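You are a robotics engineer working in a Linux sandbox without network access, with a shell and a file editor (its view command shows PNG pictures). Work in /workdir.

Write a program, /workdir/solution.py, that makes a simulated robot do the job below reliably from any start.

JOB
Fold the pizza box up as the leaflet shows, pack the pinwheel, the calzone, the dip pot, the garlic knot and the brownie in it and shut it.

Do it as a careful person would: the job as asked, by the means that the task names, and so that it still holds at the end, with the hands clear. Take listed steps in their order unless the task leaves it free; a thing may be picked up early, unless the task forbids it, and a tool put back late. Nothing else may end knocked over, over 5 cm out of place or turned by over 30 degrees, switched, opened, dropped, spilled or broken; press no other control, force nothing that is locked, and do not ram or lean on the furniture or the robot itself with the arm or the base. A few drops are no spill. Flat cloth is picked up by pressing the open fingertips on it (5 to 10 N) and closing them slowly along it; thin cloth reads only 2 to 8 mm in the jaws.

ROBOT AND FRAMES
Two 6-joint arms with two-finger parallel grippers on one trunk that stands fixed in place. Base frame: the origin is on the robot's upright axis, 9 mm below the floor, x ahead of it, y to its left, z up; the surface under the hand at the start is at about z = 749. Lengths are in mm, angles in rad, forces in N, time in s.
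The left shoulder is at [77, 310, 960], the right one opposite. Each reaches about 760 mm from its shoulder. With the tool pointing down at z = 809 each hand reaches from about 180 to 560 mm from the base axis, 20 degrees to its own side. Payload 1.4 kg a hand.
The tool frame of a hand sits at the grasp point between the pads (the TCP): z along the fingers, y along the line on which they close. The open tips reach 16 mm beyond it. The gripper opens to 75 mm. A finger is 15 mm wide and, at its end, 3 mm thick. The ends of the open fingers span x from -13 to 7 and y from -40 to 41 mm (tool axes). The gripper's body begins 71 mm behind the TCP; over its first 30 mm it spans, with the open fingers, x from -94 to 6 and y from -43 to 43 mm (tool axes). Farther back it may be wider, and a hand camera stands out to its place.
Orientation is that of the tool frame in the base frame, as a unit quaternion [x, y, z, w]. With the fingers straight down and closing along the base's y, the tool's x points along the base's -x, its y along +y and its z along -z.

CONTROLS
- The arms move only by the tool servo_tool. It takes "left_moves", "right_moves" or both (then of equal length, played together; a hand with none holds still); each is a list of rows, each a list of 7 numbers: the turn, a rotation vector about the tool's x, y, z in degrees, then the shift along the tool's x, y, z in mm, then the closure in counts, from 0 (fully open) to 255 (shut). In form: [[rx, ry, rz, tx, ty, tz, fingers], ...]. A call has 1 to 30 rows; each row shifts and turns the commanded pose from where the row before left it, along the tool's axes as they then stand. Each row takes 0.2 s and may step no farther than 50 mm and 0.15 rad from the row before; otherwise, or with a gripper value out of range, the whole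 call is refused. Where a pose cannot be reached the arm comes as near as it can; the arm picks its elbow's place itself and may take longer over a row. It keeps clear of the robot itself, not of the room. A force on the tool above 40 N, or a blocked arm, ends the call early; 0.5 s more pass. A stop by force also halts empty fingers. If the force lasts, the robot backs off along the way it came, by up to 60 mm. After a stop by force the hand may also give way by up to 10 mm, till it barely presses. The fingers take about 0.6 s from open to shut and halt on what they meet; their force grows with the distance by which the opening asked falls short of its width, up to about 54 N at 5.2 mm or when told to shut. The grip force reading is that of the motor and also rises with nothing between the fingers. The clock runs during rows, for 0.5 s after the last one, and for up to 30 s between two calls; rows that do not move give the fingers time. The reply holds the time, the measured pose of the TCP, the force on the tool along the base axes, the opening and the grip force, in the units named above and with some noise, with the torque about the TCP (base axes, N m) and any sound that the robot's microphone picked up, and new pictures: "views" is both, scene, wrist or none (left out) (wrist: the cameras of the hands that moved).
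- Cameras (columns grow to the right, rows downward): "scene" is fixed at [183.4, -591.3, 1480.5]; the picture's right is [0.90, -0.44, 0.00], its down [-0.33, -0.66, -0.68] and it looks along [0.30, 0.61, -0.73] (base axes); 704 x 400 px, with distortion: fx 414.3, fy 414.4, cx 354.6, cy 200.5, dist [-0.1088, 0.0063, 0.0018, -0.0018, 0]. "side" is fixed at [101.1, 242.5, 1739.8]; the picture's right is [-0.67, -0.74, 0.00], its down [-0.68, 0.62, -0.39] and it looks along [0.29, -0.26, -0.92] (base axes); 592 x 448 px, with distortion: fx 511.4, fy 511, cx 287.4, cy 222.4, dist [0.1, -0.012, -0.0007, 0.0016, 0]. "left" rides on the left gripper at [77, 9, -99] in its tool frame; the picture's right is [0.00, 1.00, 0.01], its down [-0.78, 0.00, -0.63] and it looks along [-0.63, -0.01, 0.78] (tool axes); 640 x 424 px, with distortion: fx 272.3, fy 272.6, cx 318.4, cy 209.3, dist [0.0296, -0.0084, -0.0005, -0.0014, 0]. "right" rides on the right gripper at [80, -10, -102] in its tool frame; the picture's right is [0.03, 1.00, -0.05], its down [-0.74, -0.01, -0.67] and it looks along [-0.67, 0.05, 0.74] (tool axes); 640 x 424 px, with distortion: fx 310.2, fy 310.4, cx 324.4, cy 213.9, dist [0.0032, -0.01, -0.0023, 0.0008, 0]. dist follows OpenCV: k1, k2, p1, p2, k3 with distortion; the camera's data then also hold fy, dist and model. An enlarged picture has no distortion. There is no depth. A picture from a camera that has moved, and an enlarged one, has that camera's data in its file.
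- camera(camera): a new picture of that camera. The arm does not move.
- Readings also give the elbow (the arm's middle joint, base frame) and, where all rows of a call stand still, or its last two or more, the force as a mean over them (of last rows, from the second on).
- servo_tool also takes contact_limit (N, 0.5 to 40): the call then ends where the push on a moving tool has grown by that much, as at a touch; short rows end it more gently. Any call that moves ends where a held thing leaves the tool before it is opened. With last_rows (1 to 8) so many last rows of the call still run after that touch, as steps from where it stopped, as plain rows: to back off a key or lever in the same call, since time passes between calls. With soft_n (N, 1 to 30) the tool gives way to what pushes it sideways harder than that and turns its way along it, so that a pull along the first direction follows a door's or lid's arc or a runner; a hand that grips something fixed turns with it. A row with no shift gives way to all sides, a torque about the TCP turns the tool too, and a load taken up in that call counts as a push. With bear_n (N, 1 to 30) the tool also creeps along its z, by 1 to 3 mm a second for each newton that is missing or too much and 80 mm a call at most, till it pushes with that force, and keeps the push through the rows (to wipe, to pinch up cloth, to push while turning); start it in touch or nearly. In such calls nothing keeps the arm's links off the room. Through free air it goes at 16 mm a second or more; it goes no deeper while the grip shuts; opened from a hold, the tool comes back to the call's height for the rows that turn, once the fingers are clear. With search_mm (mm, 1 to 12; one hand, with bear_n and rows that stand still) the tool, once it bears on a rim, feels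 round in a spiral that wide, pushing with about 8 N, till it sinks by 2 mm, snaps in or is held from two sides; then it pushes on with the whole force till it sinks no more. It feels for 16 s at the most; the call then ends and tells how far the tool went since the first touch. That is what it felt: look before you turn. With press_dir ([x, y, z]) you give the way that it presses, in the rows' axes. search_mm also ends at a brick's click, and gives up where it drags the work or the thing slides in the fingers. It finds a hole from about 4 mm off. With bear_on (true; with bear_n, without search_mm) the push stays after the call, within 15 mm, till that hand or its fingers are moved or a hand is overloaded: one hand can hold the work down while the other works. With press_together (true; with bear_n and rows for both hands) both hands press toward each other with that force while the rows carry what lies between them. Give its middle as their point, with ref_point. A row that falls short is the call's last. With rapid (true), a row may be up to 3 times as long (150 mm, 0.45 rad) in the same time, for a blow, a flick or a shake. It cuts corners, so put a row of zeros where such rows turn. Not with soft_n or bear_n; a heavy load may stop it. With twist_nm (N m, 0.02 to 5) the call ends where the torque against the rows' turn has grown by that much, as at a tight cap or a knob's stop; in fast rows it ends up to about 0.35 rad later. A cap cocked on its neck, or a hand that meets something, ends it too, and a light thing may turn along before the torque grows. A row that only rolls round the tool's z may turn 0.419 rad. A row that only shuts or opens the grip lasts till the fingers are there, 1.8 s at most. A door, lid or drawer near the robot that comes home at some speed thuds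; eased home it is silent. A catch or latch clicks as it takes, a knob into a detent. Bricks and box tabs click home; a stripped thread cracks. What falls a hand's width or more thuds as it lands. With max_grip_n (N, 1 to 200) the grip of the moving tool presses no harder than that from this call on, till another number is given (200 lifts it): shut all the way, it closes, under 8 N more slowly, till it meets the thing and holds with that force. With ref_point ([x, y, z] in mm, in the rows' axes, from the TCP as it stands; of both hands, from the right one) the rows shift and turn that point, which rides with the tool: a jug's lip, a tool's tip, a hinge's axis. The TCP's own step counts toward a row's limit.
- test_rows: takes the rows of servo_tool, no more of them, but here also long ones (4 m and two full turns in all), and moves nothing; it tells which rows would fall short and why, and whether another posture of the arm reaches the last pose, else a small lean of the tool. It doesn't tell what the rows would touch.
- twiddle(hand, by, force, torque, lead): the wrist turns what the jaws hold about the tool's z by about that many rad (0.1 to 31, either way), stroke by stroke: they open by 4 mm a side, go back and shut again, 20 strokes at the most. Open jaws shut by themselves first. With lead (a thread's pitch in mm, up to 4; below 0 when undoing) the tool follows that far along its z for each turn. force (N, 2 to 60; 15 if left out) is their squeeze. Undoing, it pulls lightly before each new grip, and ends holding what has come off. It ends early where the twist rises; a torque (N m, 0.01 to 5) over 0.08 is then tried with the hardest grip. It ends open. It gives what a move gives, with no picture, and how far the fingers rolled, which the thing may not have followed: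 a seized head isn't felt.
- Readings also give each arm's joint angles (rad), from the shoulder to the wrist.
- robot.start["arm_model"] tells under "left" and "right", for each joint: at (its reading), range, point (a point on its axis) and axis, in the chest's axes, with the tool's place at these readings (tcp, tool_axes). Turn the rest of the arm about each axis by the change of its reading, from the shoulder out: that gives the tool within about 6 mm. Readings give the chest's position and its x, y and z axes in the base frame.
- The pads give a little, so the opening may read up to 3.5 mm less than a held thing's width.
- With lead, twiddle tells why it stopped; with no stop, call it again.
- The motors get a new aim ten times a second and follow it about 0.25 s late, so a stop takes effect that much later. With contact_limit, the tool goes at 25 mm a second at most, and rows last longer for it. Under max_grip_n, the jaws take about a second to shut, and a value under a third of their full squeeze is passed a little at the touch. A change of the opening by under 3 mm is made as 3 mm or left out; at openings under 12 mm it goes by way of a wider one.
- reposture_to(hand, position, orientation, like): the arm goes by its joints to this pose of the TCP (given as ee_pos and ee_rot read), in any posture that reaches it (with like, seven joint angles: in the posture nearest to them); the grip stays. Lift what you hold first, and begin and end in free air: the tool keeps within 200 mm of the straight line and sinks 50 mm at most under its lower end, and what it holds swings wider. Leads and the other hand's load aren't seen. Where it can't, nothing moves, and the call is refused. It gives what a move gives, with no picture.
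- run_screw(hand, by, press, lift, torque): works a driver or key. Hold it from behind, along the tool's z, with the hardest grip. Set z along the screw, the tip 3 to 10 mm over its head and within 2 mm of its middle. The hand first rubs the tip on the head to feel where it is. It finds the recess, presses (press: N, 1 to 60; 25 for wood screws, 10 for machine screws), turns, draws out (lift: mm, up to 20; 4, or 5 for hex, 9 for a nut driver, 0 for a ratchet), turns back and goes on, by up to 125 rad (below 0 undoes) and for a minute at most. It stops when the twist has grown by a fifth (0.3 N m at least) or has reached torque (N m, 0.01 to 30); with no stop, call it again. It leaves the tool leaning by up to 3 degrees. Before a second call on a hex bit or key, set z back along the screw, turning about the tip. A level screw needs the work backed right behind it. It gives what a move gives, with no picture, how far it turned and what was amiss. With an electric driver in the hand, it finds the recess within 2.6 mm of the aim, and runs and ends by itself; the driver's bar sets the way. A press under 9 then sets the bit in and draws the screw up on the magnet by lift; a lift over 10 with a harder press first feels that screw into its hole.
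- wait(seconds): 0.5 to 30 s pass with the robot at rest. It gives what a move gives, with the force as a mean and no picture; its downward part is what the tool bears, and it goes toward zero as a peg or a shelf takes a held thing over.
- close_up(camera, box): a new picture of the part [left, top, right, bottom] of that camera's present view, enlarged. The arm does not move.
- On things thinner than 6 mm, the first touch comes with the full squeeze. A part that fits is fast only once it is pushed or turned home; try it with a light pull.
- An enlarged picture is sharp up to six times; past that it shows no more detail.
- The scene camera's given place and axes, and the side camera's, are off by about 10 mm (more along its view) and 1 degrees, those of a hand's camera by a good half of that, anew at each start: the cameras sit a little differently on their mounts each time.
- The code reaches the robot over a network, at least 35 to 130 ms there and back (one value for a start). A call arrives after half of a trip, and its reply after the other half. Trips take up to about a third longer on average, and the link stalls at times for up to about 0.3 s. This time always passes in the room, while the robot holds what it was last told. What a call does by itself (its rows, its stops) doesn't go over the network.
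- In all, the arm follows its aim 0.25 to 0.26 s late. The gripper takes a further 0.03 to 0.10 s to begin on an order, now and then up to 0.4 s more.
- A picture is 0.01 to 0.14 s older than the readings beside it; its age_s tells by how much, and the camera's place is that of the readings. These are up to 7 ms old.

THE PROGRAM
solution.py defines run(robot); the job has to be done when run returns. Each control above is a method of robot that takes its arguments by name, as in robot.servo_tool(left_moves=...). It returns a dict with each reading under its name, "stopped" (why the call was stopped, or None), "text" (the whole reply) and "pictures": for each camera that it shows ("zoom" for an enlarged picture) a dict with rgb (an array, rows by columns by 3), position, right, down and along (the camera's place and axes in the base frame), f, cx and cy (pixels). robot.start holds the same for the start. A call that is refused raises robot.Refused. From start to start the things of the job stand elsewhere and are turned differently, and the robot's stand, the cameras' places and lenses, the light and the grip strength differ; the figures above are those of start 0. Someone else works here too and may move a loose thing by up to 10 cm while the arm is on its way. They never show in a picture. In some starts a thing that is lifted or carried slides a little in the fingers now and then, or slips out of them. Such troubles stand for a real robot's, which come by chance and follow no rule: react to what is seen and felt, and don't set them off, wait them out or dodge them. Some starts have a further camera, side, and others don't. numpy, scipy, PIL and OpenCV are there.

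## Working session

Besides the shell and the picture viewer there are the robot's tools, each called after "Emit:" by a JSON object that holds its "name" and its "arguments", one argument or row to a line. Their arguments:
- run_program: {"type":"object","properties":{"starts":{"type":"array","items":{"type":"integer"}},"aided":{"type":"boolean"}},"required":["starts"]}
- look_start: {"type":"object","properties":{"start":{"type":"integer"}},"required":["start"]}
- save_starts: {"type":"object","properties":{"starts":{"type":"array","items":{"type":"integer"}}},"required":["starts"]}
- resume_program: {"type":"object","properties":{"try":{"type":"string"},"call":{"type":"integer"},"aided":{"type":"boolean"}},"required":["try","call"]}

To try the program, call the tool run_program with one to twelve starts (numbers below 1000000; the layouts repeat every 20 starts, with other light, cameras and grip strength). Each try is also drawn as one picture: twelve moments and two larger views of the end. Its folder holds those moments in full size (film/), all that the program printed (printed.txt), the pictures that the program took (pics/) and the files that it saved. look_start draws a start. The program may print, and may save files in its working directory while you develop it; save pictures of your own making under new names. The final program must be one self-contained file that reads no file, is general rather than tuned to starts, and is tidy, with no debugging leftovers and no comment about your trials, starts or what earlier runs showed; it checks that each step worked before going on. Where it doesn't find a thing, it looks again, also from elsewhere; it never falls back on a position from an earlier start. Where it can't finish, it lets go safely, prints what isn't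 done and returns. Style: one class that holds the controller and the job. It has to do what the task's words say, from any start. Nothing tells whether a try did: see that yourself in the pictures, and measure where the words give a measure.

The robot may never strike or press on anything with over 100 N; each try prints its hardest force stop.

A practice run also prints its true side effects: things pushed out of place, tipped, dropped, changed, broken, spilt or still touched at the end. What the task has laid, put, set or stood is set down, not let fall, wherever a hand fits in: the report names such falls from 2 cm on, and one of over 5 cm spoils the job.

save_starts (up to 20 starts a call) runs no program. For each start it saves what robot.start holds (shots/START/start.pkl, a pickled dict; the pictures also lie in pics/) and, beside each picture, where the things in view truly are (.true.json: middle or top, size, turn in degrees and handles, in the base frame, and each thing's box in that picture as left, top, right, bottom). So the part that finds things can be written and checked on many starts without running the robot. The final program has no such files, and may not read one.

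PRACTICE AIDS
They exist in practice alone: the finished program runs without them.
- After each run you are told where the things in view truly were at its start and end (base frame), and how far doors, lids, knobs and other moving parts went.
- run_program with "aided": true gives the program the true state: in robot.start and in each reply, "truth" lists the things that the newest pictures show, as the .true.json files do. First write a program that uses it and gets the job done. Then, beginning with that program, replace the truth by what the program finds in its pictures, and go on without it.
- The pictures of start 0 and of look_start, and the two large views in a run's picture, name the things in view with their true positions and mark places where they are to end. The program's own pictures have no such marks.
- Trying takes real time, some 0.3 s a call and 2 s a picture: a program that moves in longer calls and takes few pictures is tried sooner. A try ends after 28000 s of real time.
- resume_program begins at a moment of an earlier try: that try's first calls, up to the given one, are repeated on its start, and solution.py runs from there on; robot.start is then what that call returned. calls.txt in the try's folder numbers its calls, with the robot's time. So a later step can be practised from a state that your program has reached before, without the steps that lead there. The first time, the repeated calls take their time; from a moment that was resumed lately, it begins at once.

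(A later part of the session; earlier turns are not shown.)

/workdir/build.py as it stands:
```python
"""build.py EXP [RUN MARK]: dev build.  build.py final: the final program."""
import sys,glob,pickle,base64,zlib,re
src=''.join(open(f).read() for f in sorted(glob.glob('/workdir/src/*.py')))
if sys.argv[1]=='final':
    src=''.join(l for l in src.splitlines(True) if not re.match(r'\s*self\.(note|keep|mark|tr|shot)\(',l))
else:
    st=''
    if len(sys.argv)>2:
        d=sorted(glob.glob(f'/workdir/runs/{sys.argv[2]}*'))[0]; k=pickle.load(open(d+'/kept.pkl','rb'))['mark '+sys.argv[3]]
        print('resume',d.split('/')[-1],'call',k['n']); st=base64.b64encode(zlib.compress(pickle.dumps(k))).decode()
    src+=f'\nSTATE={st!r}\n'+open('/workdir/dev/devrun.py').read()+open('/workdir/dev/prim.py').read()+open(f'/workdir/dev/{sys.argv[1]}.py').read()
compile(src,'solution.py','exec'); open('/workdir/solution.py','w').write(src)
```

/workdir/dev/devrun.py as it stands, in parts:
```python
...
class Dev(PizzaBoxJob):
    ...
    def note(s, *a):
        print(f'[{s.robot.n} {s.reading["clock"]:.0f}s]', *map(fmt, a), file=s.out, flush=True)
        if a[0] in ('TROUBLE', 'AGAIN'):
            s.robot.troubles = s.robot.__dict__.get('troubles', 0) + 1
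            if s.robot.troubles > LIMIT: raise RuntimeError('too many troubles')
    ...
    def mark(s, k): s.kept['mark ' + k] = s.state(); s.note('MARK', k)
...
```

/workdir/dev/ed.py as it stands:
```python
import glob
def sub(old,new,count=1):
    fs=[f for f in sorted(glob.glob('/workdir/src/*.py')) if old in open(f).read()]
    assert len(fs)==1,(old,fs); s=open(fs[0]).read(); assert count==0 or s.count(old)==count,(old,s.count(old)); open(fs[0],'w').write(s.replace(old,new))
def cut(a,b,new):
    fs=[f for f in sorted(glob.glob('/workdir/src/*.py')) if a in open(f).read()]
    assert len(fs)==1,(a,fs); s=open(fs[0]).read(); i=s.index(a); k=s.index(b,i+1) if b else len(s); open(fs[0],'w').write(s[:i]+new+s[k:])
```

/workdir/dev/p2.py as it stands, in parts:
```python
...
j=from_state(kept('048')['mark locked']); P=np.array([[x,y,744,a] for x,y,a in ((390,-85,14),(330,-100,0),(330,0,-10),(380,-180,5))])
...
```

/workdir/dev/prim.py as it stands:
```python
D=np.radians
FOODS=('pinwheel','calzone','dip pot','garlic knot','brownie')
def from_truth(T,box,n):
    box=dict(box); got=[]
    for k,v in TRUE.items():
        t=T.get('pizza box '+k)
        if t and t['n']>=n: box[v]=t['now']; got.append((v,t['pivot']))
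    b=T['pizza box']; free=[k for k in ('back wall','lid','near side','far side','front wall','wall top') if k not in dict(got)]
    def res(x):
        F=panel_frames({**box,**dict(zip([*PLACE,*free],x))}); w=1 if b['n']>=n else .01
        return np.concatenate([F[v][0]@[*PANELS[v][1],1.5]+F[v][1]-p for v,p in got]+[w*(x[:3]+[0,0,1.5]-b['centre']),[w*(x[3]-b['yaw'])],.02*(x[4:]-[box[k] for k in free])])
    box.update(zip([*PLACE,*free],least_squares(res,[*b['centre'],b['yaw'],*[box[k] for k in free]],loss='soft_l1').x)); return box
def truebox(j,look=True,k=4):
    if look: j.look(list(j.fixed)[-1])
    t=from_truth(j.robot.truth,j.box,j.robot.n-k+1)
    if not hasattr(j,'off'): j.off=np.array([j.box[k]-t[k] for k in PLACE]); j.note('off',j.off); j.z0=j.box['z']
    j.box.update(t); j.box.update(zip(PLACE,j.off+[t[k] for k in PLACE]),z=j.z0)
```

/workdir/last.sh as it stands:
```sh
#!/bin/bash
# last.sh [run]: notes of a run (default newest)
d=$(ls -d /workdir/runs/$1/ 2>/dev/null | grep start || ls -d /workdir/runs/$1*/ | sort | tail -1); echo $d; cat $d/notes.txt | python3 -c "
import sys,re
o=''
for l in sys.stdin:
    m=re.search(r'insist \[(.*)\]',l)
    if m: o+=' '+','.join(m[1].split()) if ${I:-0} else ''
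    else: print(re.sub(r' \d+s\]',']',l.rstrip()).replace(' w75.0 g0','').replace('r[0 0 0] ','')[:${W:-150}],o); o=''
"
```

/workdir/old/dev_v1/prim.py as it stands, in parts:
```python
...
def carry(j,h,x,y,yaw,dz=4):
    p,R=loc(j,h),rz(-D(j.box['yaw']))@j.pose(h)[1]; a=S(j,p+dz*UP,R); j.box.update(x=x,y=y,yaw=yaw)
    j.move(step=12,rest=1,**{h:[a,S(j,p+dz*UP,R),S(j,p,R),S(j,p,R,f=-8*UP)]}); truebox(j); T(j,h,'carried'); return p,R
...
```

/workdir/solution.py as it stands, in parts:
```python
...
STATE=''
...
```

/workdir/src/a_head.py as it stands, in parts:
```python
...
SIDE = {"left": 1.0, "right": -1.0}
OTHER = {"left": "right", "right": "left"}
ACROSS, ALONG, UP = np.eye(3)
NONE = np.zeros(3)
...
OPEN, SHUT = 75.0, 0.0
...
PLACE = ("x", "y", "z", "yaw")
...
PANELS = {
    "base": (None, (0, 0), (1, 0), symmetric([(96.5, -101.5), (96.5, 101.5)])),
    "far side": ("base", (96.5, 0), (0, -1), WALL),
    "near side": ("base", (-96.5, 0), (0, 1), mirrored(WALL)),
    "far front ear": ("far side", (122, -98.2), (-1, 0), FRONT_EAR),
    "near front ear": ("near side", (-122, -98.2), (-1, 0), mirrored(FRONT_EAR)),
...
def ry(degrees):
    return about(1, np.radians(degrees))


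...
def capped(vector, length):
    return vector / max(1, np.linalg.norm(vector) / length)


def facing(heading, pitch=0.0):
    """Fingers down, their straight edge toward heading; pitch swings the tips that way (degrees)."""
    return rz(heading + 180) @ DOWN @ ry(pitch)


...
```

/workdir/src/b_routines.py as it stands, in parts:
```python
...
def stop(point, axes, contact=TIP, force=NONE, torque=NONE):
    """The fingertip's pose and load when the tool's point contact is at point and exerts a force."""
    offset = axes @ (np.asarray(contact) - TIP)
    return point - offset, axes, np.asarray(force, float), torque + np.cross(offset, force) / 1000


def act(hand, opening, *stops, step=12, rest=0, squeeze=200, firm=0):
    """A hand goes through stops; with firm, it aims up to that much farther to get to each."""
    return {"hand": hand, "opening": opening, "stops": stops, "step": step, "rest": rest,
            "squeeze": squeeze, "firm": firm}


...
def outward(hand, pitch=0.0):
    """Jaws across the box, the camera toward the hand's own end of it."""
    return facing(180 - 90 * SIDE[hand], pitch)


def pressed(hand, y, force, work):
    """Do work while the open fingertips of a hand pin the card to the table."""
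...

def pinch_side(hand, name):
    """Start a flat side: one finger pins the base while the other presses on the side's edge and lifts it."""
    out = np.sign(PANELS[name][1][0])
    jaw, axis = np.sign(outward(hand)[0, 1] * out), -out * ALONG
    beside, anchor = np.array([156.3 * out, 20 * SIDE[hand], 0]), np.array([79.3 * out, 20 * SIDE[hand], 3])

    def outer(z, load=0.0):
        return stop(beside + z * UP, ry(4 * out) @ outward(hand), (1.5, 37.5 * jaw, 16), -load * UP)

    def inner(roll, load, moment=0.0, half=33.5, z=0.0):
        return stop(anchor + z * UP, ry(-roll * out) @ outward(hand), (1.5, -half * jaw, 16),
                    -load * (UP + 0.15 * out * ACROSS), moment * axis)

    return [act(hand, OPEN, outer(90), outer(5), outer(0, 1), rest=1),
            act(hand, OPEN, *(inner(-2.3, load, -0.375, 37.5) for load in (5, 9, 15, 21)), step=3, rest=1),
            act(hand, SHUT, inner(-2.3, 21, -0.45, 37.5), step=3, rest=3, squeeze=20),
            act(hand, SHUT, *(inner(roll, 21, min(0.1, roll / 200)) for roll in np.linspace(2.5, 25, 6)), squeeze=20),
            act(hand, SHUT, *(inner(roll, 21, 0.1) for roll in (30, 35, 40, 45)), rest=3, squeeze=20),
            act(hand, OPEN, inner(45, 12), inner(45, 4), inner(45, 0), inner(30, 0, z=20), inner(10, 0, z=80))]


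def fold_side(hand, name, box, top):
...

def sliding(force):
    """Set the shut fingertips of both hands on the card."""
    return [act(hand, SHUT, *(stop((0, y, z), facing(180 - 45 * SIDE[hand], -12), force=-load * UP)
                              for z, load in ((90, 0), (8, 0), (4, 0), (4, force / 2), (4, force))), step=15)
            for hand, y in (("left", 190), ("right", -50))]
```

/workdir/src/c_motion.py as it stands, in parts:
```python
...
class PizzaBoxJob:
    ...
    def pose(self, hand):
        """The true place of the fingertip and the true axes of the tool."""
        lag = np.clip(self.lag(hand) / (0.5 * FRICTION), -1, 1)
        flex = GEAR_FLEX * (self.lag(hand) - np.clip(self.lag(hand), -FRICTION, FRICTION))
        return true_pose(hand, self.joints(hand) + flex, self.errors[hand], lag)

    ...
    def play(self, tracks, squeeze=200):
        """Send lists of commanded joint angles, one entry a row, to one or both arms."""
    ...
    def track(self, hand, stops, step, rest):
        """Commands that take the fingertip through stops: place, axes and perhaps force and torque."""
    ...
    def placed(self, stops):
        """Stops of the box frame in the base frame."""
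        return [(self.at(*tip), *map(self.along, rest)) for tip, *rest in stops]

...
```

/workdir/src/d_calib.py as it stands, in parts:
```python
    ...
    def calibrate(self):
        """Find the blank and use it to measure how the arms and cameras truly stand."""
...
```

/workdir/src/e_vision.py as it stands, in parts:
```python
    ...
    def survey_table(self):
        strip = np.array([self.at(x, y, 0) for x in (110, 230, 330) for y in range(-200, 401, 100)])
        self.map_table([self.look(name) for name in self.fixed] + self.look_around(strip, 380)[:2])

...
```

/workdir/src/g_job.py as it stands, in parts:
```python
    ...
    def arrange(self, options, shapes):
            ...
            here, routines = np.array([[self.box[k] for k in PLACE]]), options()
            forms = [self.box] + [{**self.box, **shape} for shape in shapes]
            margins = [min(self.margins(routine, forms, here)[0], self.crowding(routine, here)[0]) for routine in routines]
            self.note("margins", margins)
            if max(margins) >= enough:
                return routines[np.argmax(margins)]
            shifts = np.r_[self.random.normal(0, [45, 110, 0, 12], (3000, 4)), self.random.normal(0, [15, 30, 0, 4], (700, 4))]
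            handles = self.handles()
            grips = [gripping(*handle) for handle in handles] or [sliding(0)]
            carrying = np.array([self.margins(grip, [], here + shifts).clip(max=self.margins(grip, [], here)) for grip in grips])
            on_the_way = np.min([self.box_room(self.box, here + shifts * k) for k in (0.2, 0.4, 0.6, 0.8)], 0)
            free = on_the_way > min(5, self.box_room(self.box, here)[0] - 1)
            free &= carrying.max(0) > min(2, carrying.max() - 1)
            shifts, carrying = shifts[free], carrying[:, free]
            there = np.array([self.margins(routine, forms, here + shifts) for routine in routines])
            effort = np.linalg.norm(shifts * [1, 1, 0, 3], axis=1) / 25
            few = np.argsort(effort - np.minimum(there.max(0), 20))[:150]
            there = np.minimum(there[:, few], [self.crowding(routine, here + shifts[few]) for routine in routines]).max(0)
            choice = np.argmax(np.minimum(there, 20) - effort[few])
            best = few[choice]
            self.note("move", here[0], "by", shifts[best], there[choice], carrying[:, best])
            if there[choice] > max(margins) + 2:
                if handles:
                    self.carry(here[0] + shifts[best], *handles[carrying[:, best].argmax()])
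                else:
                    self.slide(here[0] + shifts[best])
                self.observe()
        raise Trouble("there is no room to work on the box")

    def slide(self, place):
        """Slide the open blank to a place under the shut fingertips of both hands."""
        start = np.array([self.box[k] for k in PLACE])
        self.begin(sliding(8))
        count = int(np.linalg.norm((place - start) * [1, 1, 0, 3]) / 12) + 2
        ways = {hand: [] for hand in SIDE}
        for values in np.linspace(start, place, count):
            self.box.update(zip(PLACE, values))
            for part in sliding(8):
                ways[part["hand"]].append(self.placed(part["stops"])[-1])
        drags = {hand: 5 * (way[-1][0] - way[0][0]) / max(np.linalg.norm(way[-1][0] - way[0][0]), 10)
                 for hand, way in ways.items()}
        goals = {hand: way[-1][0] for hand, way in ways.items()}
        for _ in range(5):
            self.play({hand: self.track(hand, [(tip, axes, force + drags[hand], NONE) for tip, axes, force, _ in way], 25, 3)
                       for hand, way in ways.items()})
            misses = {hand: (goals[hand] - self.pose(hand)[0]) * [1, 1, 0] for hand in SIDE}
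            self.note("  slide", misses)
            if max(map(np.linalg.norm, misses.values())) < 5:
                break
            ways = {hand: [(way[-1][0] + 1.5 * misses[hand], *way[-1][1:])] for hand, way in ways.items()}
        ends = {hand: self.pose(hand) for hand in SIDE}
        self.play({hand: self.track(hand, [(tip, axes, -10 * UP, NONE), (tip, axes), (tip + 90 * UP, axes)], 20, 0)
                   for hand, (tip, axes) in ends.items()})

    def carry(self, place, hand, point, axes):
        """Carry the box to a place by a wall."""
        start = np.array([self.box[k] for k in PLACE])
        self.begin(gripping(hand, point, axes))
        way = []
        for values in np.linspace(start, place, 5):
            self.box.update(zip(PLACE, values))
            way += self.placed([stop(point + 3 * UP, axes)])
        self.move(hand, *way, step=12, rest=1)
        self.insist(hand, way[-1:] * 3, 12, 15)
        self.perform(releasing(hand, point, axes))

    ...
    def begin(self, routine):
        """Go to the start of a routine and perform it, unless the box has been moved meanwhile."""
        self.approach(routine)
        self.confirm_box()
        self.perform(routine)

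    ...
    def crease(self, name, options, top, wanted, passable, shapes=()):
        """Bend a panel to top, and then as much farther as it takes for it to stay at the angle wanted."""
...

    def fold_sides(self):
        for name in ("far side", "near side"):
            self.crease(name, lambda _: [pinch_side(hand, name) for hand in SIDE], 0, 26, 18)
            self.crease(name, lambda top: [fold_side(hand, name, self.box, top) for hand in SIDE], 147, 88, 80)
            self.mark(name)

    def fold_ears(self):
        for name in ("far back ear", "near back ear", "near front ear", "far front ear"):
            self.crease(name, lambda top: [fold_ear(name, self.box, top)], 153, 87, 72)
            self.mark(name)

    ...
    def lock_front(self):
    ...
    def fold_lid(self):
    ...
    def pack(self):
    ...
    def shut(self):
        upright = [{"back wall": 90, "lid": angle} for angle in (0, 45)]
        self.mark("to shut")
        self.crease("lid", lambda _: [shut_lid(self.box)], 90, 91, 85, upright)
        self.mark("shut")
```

```bash
cd /workdir && I=1 W=100 ./last.sh 056_start2 | sed -n '11,$p' | grep -v "margins\|seen | $" | awk '/MARK near side/{p=1} /MARK far front ear/{p=0} !p || /MARK|AGAIN|TROUB|SHORT|move/' | cut -c1-210
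```

```text
[99] MARK cal 
[99] first far side -0.00 0 
[99] move [339.7  48.8 748.7  15.8] by [-13.8 -15.7   0.   -3.1] 20.1 [3.9] 
[105] SHORT left hand would fall short: row 10 (row 10: the arm would meet the robot's body; short b 
[107] L [-6 193 4] e[-6 3 0] r[1 1 0] w0.0 g42 | X=340 Y=48 YAW=16 
[109] R [-2 -52 6] e[-2 -2 2] w0.0 g41 | 
[111]   slide {left: [ 7.5  6.2 -0. ], right: [ 8.  10.4 -0. ]} 
[113]   slide {left: [7.7 5.9 0. ], right: [ 7.9 10.1 -0. ]} 
[115]   slide {left: [ 7.4  5.7 -0. ], right: [ 8.1 10.  -0. ]} 
[117]   slide {left: [ 7.5  5.4 -0. ], right: [ 8.1 10.6 -0. ]} 
[119]   slide {left: [ 7.6  5.8 -0. ], right: [ 8.8 11.1 -0. ]} 
[127] seen | X=329 Y=30 YAW=14 
[136] L [118 22 4] e[-1 2 0] r[1 0 0] | 
[138] L [117 22 2] e[1 2 -1] w74.7 g0 | 
[140] L [117 21 2] e[0 1 0] w65.5 g16 | 
[142] L [111 22 16] e[2 2 -2] r[0 1 0] w60.5 g8 | fs=35 
[144] L [93 22 11] e[-10 2 -17] r[0 3 0] w19.9 g0 | fs=12 
[146] L [118 13 93] e[5 -7 3] r[-1 -2 0] | X=327 
[156] AGAIN far side 11.7 10.0 
[167] L [119 23 4] e[0 3 0] r[1 0 0] | 
[169] L [119 22 3] e[2 2 0] w74.7 g0 | 
[171] L [118 22 3] e[1 2 0] w62.7 g9 | X=330 
[173] L [110 23 15] e[1 3 -3] r[0 1 0] w52.5 g7 | fs=42 X=324 
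[175] L [94 21 20] e[-8 1 -7] r[0 2 0] w46.1 g16 | fs=56 X=307 Y=28 YAW=11 
[177] L [112 16 91] e[0 -4 1] | fs=25 
[185] first far side 24.6 147 
[192] R [-7 -68 6] e[-7 0 -1] r[0 1 1] w74.3 g0 | 
[194] L [103 55 10] e[4 5 -4] | 
[214] L [42 49 41] e[2 -1 3] r[2 0 1] | fs=116  -5,-4,4,0 -4,-4,3,0 -2,-4,2,0 3,-4,3,0 5,-4,3,0 4,-3,2,0 -1,-2,1,0 -3,-1,0,0 -2,1,-2,0 -2,1,-3,0
[236] L [29 50 27] e[1 0 0] | fs=146 ffe=-28 fbe=-28  -3,-1,-1,0 1,1,-1,0 1,1,-1,0 0,1,-1,0 1,0,0,0 0,1,0,0 1,-1,1,0 0,1,0,0 1,-1,1,0 0,0,0,0 0,0,0,0
[238] L [85 49 97] e[4 -1 -1] | fs=86 ffe=-12 fbe=-12 
[240] R [3 -65 96] e[3 3 2] r[0 -1 0] w74.8 g0 | 
[246] MARK far side 
[246] first near side -0.26 0 
[246] move [306.6  29.  748.7  11.9] by [69.2 63.3  0.  -2.9] 15.2 [  6.  -35.8] 
[255] L [98 2 28] e[1 2 0] w56.0 g0 | 
[257] L [99 3 29] e[2 3 1] w2.1 g53 | fs=90 X=309 
[267] L [98 -1 30] e[0 -1 2] w2.1 g54 | X=379 Y=88 YAW=9  1,0,-1,0 1,0,-1,0 1,0,1,0
[269] L [100 -3 99] e[3 -3 -4] w40.1 g0 | fs=86 
[290] L [-119 22 4] e[0 2 0] | 
[292] L [-118 21 2] e[-1 1 0] r[1 0 0] | 
[294] L [-118 22 2] e[-1 2 0] w64.6 g13 | X=376 
[296] L [-114 22 18] e[-5 2 0] r[1 1 0] w59.5 g9 | ns=35 
[298] L [-114 23 24] e[-12 3 -3] r[2 2 0] w46.6 g16 | ns=50 X=378 
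[300] L [-113 21 90] e[-1 1 1] r[0 1 -1] w74.6 g0 | ns=22 X=389 
[308] first near side 22.3 147 
[315] R [-2 -68 8] e[-2 0 1] w74.4 g0 | 
[317] L [-105 53 13] e[-5 3 0] r[1 1 0] w74.6 g0 | 
[337] L [-46 51 39] e[-4 0 0] r[4 4 0] w75.0 g2 | ns=111 Y=90  8,-3,2,0 9,-3,4,0 8,-4,3,0 3,-4,0,0 -2,-4,0,0 -3,-5,1,0 -2,-2,0,0 2,-2,1,0 4,-1,0,0 4,0,0,0
[359] L [-32 61 23] e[-4 11 -3] r[7 6 0] w75.0 g2 | ns=137 nfe=-4 nbe=-4 X=393  19,-4,5,0 20,-6,11,0 16,-7,11,1 9,-10,5,2 8,-10,4,2 7,-10,4,2 7,-10,4,2 6,-11,4,2 6,-11,4,2 7,-11,3,2 6,-10,3,2
[361] L [-75 48 101] e[5 -2 2] r[-1 -1 0] w74.6 g0 | ns=81 nfe=-1 nbe=-1 
[363] R [3 -67 96] e[3 1 2] r[0 -1 0] w74.8 g0 | 
[371] AGAIN near side 81.0 155.4 
[371] move [392.   91.7 748.7   8.4] by [-17.    3.5   0.    0.8] 21.8 [ -3.6  32.5 -35.8   7.3] 
[382] L [-98 3 28] e[0 3 0] w55.6 g0 | 
[384] L [-96 1 28] e[2 1 0] w2.1 g54 | ns=90 
[394] L [-97 0 31] e[1 0 3] w2.1 g54 | X=376 Y=92  -2,-1,2,0 0,-1,1,0 -1,0,0,0
[396] L [-95 -1 102] e[2 -1 -1] r[-1 0 0] w40.1 g0 | ns=81 
[404] seen | ffe=-10 
[413] R [-5 -65 8] e[-5 4 1] r[0 1 0] w74.5 g0 | 
[415] L [-73 52 41] e[-4 1 0] r[1 0 -1] | 
[425] L [-40 50 38] e[1 -1 0] r[0 0 -1] w75.0 g1 | ns=121  -1,2,-1,0 0,1,0,0 1,1,0,0 0,1,0,0 0,1,0,0
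[447] L [-25 50 21] e[0 0 -1] r[0 3 -1] | ns=151 nfe=-47 nbe=-47 X=378  3,1,1,0 2,1,1,0 6,1,-3,0 4,1,-1,0 4,1,1,0 3,1,2,0 3,1,2,0 3,1,1,0 3,1,1,0 2,0,1,1 1,0,1,1
[449] L [-74 49 99] e[6 -2 1] r[-1 -1 0] | ns=90 nfe=-26 nbe=-26 
[451] R [4 -64 97] e[4 4 3] r[1 -1 0] w74.8 g0 | 
[457] MARK near side 
[457] move [377.3  93.8 748.7   8.9] by [-18.5  -3.1   0.   -0.2] 20.3 [  4.3  25.1 -35.8  -1.9] 
[545] AGAIN far back ear -12.1 153 
[602] MARK far back ear 
[602] move [363.7  91.2 748.7   9.3] by [16.  17.6  0.  -0.5] 18.7 [ -0.1  26.8 -35.8   0.6] 
[690] MARK near back ear 
[747] MARK near front ear 
[747] move [379.  102.4 748.7   8.4] by [-24.2   2.9   0.   -1.2] 22.1 [  1.5  29.5 -35.8  -1.1] 
[837] MARK far front ear 
[844] L [-97 34 28] e[0 4 0] w56.0 g0 | 
[846] L [-95 32 28] e[2 2 0] w2.1 g54 | X=362 Y=97 
[848] R [-23 -193 25] e[-3 1 3] r[0 1 0] | 
[850] L [-96 32 54] e[1 2 -2] w2.1 g54 | ns=83 X=360 TILT=7 
[852] R [-17 -167 43] e[3 -7 -3] r[-1 0 -1] | ns=85 front=7 wt=3 iw=3 bw=-2 X=357 Y=101 
[854] L [-101 34 28] e[-4 4 0] r[0 1 0] w2.1 g54 | ns=91 front=11 wt=6 iw=5 bw=0 X=355 Y=99 TILT=0 
[856] R [-20 -77 117] e[0 -3 2] | fs=85 nfe=89 ffe=88 front=80 wt=7 iw=6 
[858] R [-2 -229 60] e[-2 4 4] r[1 0 1] | nfe=87 ffe=85 front=37 wt=1 iw=1 
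[860] R [4 -137 88] e[4 7 4] r[2 -1 0] | 
[876] R [-4 -150 20] e[-4 -28 -1] r[-6 2 0] | nfe=85 front=13 wt=-1 iw=-0  2,-10,0,0 0,-1,6,0 2,12,8,0 4,11,0,0 6,11,6,0 5,13,7,0 5,24,4,0 4,28,1,0
[878] R [1 -113 16] e[1 -5 4] r[-1 0 -1] | 
[878] MARK rolled 
[880] R [0 -97 14] e[0 1 4] w0.0 g40 | fs=87 front=20 
[882] R [0 -98 14] e[0 0 4] w0.0 g40 | ffe=86 
[884] R [1 -98 13] e[1 0 3] w0.0 g40 | ffe=84 
[886] R [0 -97 12] e[0 1 2] w0.0 g40 | 
[888] R [-4 -98 10] e[-4 0 0] r[-1 1 0] w0.0 g40 | 
[890] R [1 -97 12] e[1 1 2] r[1 0 0] w0.0 g39 | fs=85 ffe=82 
[892] R [-4 -99 10] e[-4 -1 0] r[-1 1 0] w0.0 g39 | ffe=78 
[894] R [0 -95 12] e[0 3 2] r[1 0 0] w0.0 g39 | 
[896] R [0 -95 22] e[0 3 8] w0.0 g40 | 
[898] R [1 -93 89] e[1 5 0] w40.0 g0 | 
[900] L [-95 30 30] e[2 0 2] w2.1 g54 | ns=90 front=22 X=362 Y=94 
[902] L [-93 28 104] e[4 -2 1] r[-1 0 0] w40.1 g0 | 
[910]     raise Trouble("the front wall does not lock") 
<run_path>.Trouble: the front wall does not lock 
 
[910] real 1244.4 cpu 56.3 
```

```bash
cd /workdir && I=1 W=100 ./last.sh 056_start2 | awk '/MARK near side/{p=1} /MARK near back ear/{p=0} p' | grep -v "margins\|seen | $" | cut -c1-260 | sed -n '7,27p'; grep -h -B3 "!!" runs/056_start{1,8}/notes.txt | cut -c1-160; W=100 ./last.sh 056_start10 | grep "R \[1[01].*w[0-6]\|L \[1[01].*w[0-6]\|AGAIN\|move\|SHORT"
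```

```text
[480] L [-95 -3 102] e[3 -3 -1] r[-1 0 0] w40.1 g0 | 
[495] R [97 -59 30] e[-1 3 2] w55.8 g0 | 
[497] R [98 -60 29] e[0 2 1] w2.1 g54 | fs=90 
[499] R [98 -58 31] e[0 4 3] w2.1 g54 | 
[501] L [124 126 29] e[-3 -1 1] r[1 1 0] w0.0 g38 | 
[533] L [62 70 24] e[-4 1 -4] r[0 -1 0] w0.0 g38 | fbe=145 Y=86  7,1,3,0 6,3,3,0 -2,1,0,0 -7,-2,-2,0 -6,1,-2,0 -8,2,-3,0 -7,1,-2,0 4,-4,0,0 -5,-1,-3,0 0,1,-2,0 2,1,-1,0 2,0,0,0 2,-1,2,0 -7,4,-1,0 3,-1,4,0 4,0,4,0
[535] L [65 120 95] e[4 -1 0] r[0 0 -1] w0.0 g38 | fbe=86 
[537] R [98 -60 29] e[0 2 1] w2.1 g54 | 
[539] R [101 -58 104] e[3 4 1] r[0 -1 0] w40.1 g0 | fs=86 
[545] AGAIN far back ear -12.1 153 
[552] R [96 -59 31] e[-2 3 3] w56.0 g0 | 
[554] R [97 -59 31] e[-1 3 3] w2.0 g54 | fs=90 
[556] R [98 -57 33] e[0 5 5] w2.0 g54 | 
[558] L [126 129 28] e[-1 3 0] r[0 1 0] w0.0 g38 | 
[590] L [64 69 30] e[-2 0 2] r[-1 -2 0] w0.0 g38 | fbe=144  8,1,6,0 10,1,4,0 4,-2,0,0 1,0,0,0 -9,2,-3,0 -11,2,-3,0 -10,3,-4,0 -2,-2,-3,0 -9,-2,-4,0 -4,1,2,0 1,0,3,0 0,-1,3,0 2,-1,2,0 2,0,1,0 -3,3,-4,0 2,-1,-2,0
[592] L [65 119 93] e[4 -2 -2] r[0 0 -1] w0.0 g38 | fbe=89 
[594] R [102 -57 35] e[4 5 7] r[1 -1 0] w2.0 g54 | X=364 Y=90 
[596] R [101 -57 106] e[3 5 3] r[1 -1 0] w40.0 g0 | fs=86 
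[602] MARK far back ear 
[602] first near back ear -25.5 153 
[602] move [363.7  91.2 748.7   9.3] by [16.  17.6  0.  -0.5] 18.7 [ -0.1  26.8 -35.8   0.6] 
[179 223s] R [116 -21 2] e[-1 -1 0] r[0 0 0] w75.0 g0 |
[181 225s] R [118 -20 3] e[2 0 1] r[0 0 0] w62.7 g14 | X=322
[183 226s] R [104 -18 14] e[-5 2 -4] r[1 1 1] w47.3 g0 | fs=8 X=312
[185 226s] !! stopped in row 7 (right hand): the force on the tool passed its limit at 40 N (the readings are from after the
--
[127 168s] R [116 -22 4] e[-3 -2 1] r[0 0 0] w74.5 g0 |
[129 170s] R [114 -21 2] e[-2 -1 -1] r[0 0 0] w74.5 g0 |
[131 172s] R [118 -22 3] e[1 -2 0] r[0 0 0] w67.5 g16 | X=289
[133 172s] !! stopped in row 6 (right hand): the force on the tool passed its limit at 40 N (the readings are from after the
[99] move [ 435.1 -103.6  742.8    6.2] by [-53.1 -15.    0.    1.7] 23.1 [30.4] 
[126] move [ 394.3 -114.9  742.8    6.8] by [-8.3 -6.6  0.   0.6] 20.7 [32.8] 
[164] R [117 -19 1] e[0 1 -2] w64.8 g17 | X=388 
[176] AGAIN far side 0.00 0 
[187] R [116 -19 0] e[0 1 -2] w62.6 g18 | 
[199] AGAIN far side 0.00 0 
[199] move [ 357.3 -125.2  742.8    6.4] by [17.4 -1.3  0.   1.3] 21.8 [1.7] 
[231] R [116 -20 0] e[-1 0 -2] w61.2 g17 | X=368 
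[243] AGAIN far side 0.00 0 
[243] move [ 350.4 -132.3  742.8    6.1] by [27.   1.3  0.   2.6] 22.8 [-7.] 
[275] R [116 -22 0] e[-1 -2 -2] w62.3 g7 | X=366 
[287] AGAIN far side -0.00 0 
[287] move [ 350.1 -138.3  742.8    5.6] by [27.3 -0.6  0.   1. ] 20.2 [-9.2] 
[321] R [116 -21 0] e[-1 -1 -3] w64.8 g17 | 
```

```bash
cd /workdir && cat > /tmp/e.py <<'E'
exec(open('/workdir/dev/ed.py').read())
cut('def pinch_side','def fold_side','''def pinch_side(hand, name):
    """Start a flat side: one finger pins the base while the other presses on the side's edge and lifts it."""
    out = np.sign(PANELS[name][1][0])
    jaw, axis, y = np.sign(outward(hand)[0, 1] * out), -out * ALONG, 80 * SIDE[hand]

    def outer(x, z, load=0.0):
        return stop((x * out, y, z), ry(4.5 * out) @ outward(hand), (1.5, 37.5 * jaw, 16), -load * (UP + out * ACROSS * (x < 150)))

    def inner(roll, load, moment=0.0, z=3.0):
        return stop(((72.3 + roll / 9) * out, y, z), ry(-roll * out) @ outward(hand), (1.5, (roll / 6 - 37) * jaw, 16),
                    -load * UP - min(load, 3.5) * out * ACROSS, moment * axis)

    return pressed(OTHER[hand], -76 * SIDE[hand], 18, [
        act(hand, OPEN, outer(156, 90), outer(156, 5), outer(156, 0, 1.5), rest=1),
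        act(hand, OPEN, outer(147, 0, 3), *(inner(-2.3, load, -0.4) for load in (6, 10, 15, 19)), step=4, rest=1),
        act(hand, 42, *[inner(-2.3, 19, -0.45)] * 3,
            *(inner(roll, 19 - roll / 10, min(0.1, roll / 200)) for roll in np.linspace(2.5, 42, 8)), rest=6, squeeze=22),
        act(hand, OPEN, inner(42, 10), inner(42, 4), inner(42, 0), inner(30, 0, z=23), inner(10, 0, z=80))])


''')
cut('def sliding',None,'''def sliding(x, force=0.0):
    """Set the shut fingertips of both hands on the card."""
    return [act(hand, SHUT, *(stop((x, y, z), facing(180 - turn * SIDE[hand], -12), force=-load * UP)
                              for z, load in ((90, 0), (8, 0), (4, 0), (4, force / 2), (4, force))), step=15)
            for hand, y, turn in (("left", 190, 45), ("right", -50, 70))]
''')
cut('    def slide(self','    def carry(self','''    def slide(self, place, x):
        """Slide the open blank to a place under the shut fingertips of both hands."""
        start, routine = np.array([self.box[k] for k in PLACE]), sliding(x, 8)
        self.begin(routine)
        ways = {hand: [] for hand in SIDE}
        for values in np.linspace(start, place, 6):
            self.box.update(zip(PLACE, values))
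            for part in routine:
                ways[part["hand"]].append(self.placed(part["stops"])[-1])
        goals = {hand: way[-1][0] for hand, way in ways.items()}
        for _ in range(10):
            self.play({hand: self.track(hand, way, 12, 2) for hand, way in ways.items()})
            misses = {hand: (goals[hand] - self.pose(hand)[0]) * [1, 1, 0] for hand in SIDE}
            self.note("   insist", np.int32(np.r_[misses["left"][:2], misses["right"][:2]]))
            if max(map(np.linalg.norm, misses.values())) < 5:
                break
            ways = {hand: [(way[-1][0] + capped(1.5 * misses[hand], 14), *way[-1][1:])] for hand, way in ways.items()}
        ends = {hand: self.pose(hand) for hand in SIDE}
        self.play({hand: self.track(hand, [(tip, axes, -8 * UP, NONE), (tip, axes), (tip + 90 * UP, axes)], 20, 0)
                   for hand, (tip, axes) in ends.items()})

''')
sub('or [sliding(0)]','or [sliding(0), sliding(55)]')
sub('self.slide(here[0] + shifts[best])','self.slide(here[0] + shifts[best], 55 * carrying[:, best].argmax())')
E
python3 /tmp/e.py; python3 - <<'E'
s=open('/workdir/dev/prim.py').read()
s=s.replace("        if t and t['n']>=n: box[v]=t['now']; got.append((v,t['pivot']))","        if t: box[v]=t['now']\n        if t and t['n']>=n: got.append((v,t['pivot']))")
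open('/workdir/dev/prim.py','w').write(s)
E
cat > dev/x7.py <<'E'
def experiment(j):
    if not STATE: j.calibrate(); truebox(j); j.survey_table(); j.mark("cal")
    j.fold_sides(); j.fold_ears(); j.lock_front(); j.fold_lid(); j.pack(); j.shut()
E
cat > dev/x9.py <<'E'
LIMIT=3
def experiment(j):
    if not STATE: j.calibrate(); truebox(j); j.survey_table(); j.mark("cal")
    j.crease('far side', lambda _: [pinch_side(hand, 'far side') for hand in SIDE], 0, 26, 18)
E
cat dev/p2.py; (python3 dev/p1.py 056_start3 056_start16 & python3 dev/p1.py 056_start12 056_start10; wait);  python3 build.py x9
```

```text
exec(open('/workdir/dev/lib.py').read())
np.set_printoptions(precision=0)
j=from_state(kept('048')['mark locked']); P=np.array([[x,y,744,a] for x,y,a in ((390,-85,14),(330,-100,0),(330,0,-10),(380,-180,5))])
b={**j.box,'back wall':37,'lid':14}; f=dict.fromkeys(j.box,0.)
R={**{n+h:fold_side(h,n,f,147) for h in SIDE for n in('far side','near side')},**{n:fold_ear(n,f,153) for n in PANELS if 'ear' in n.split()},**{'front%d'%w:sum(fold_front(w),[]) for w in(-1,1)},'raise':raise_lid(j.box,30),
 **{n+str(k):held(fold_lid_edge(n,b,t,k)) for n,t in(('near wing',157),('far wing',157),('flap',100)) for k in (12,32)},'shut':shut_lid({**b,'flap':58}),'slide':sliding(10)}
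for k,r in R.items(): print(k,j.crowding(r,P),j.margins(r,[],P))
r=R['shut']; print([int(j.crowding(r[:k],P[:1])[0]) for k in range(2,len(r))])
056_start12 fP ->(323,100,-10) 0:20 fS 0:26 nP ->(377,109,-16) 0:21 nS 0:21 fb ->(366,120,-18) 0:20 nb ->(350,69,-7) 0:9 ff ->(333,82,-10) 0:21 nf ->(360,66,-6) 0:10 front 0:10 lid ->(295,-143,-10) 1:15 near wing ->(344,-172,-9) ->(356,-182,0) FAIL -6 far wing ->(346,-220,7) 0:21 flap ->(322,-184,-7) 1:22 shut 0:22 58s
056_start10 fP ->(400,-117,3) 1:21 fS 1:26 nP 1:14 nS 1:30 fb 0:9 nb 0:18 ff 0:20 nf 0:19 front 0:12 lid 1:14 near wing ->(473,-123,16) 0:8 far wing ->(460,-138,23) 0:24 flap ->(460,-113,16) 2:20 shut ->(411,-94,10) 0:21 26s
056_start3 fP ->(300,-74,11) 1:16 fS 0:30 nP ->(368,-267,4) 1:20 nS ->(369,-259,1) 1:14 fb ->(351,-235,8) 0:20 nb ->(356,-84,-2) 0:21 ff ->(343,-89,-4) 0:21 nf ->(367,-79,-1) 0:23 front 1:9 lid ->(368,-93,3) 1:20 near wing ->(384,-77,6) 1:-2 far wing ->(350,-88,17) 0:24 flap ->(356,-99,11) 1:20 shut 0:14 75s
056_start16 fP ->(346,-71,19) 1:21 fS 0:30 nP ->(374,-151,14) 1:21 nS 1:19 fb 0:38 nb ->(373,-94,0) 0:20 ff 0:21 nf 0:18 front ->(364,-94,2) 1:22 lid 1:23 near wing ->(445,-105,14) 0:10 far wing ->(430,-108,18) 0:22 flap 2:19 shut ->(395,-92,8) 0:21 42s
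```

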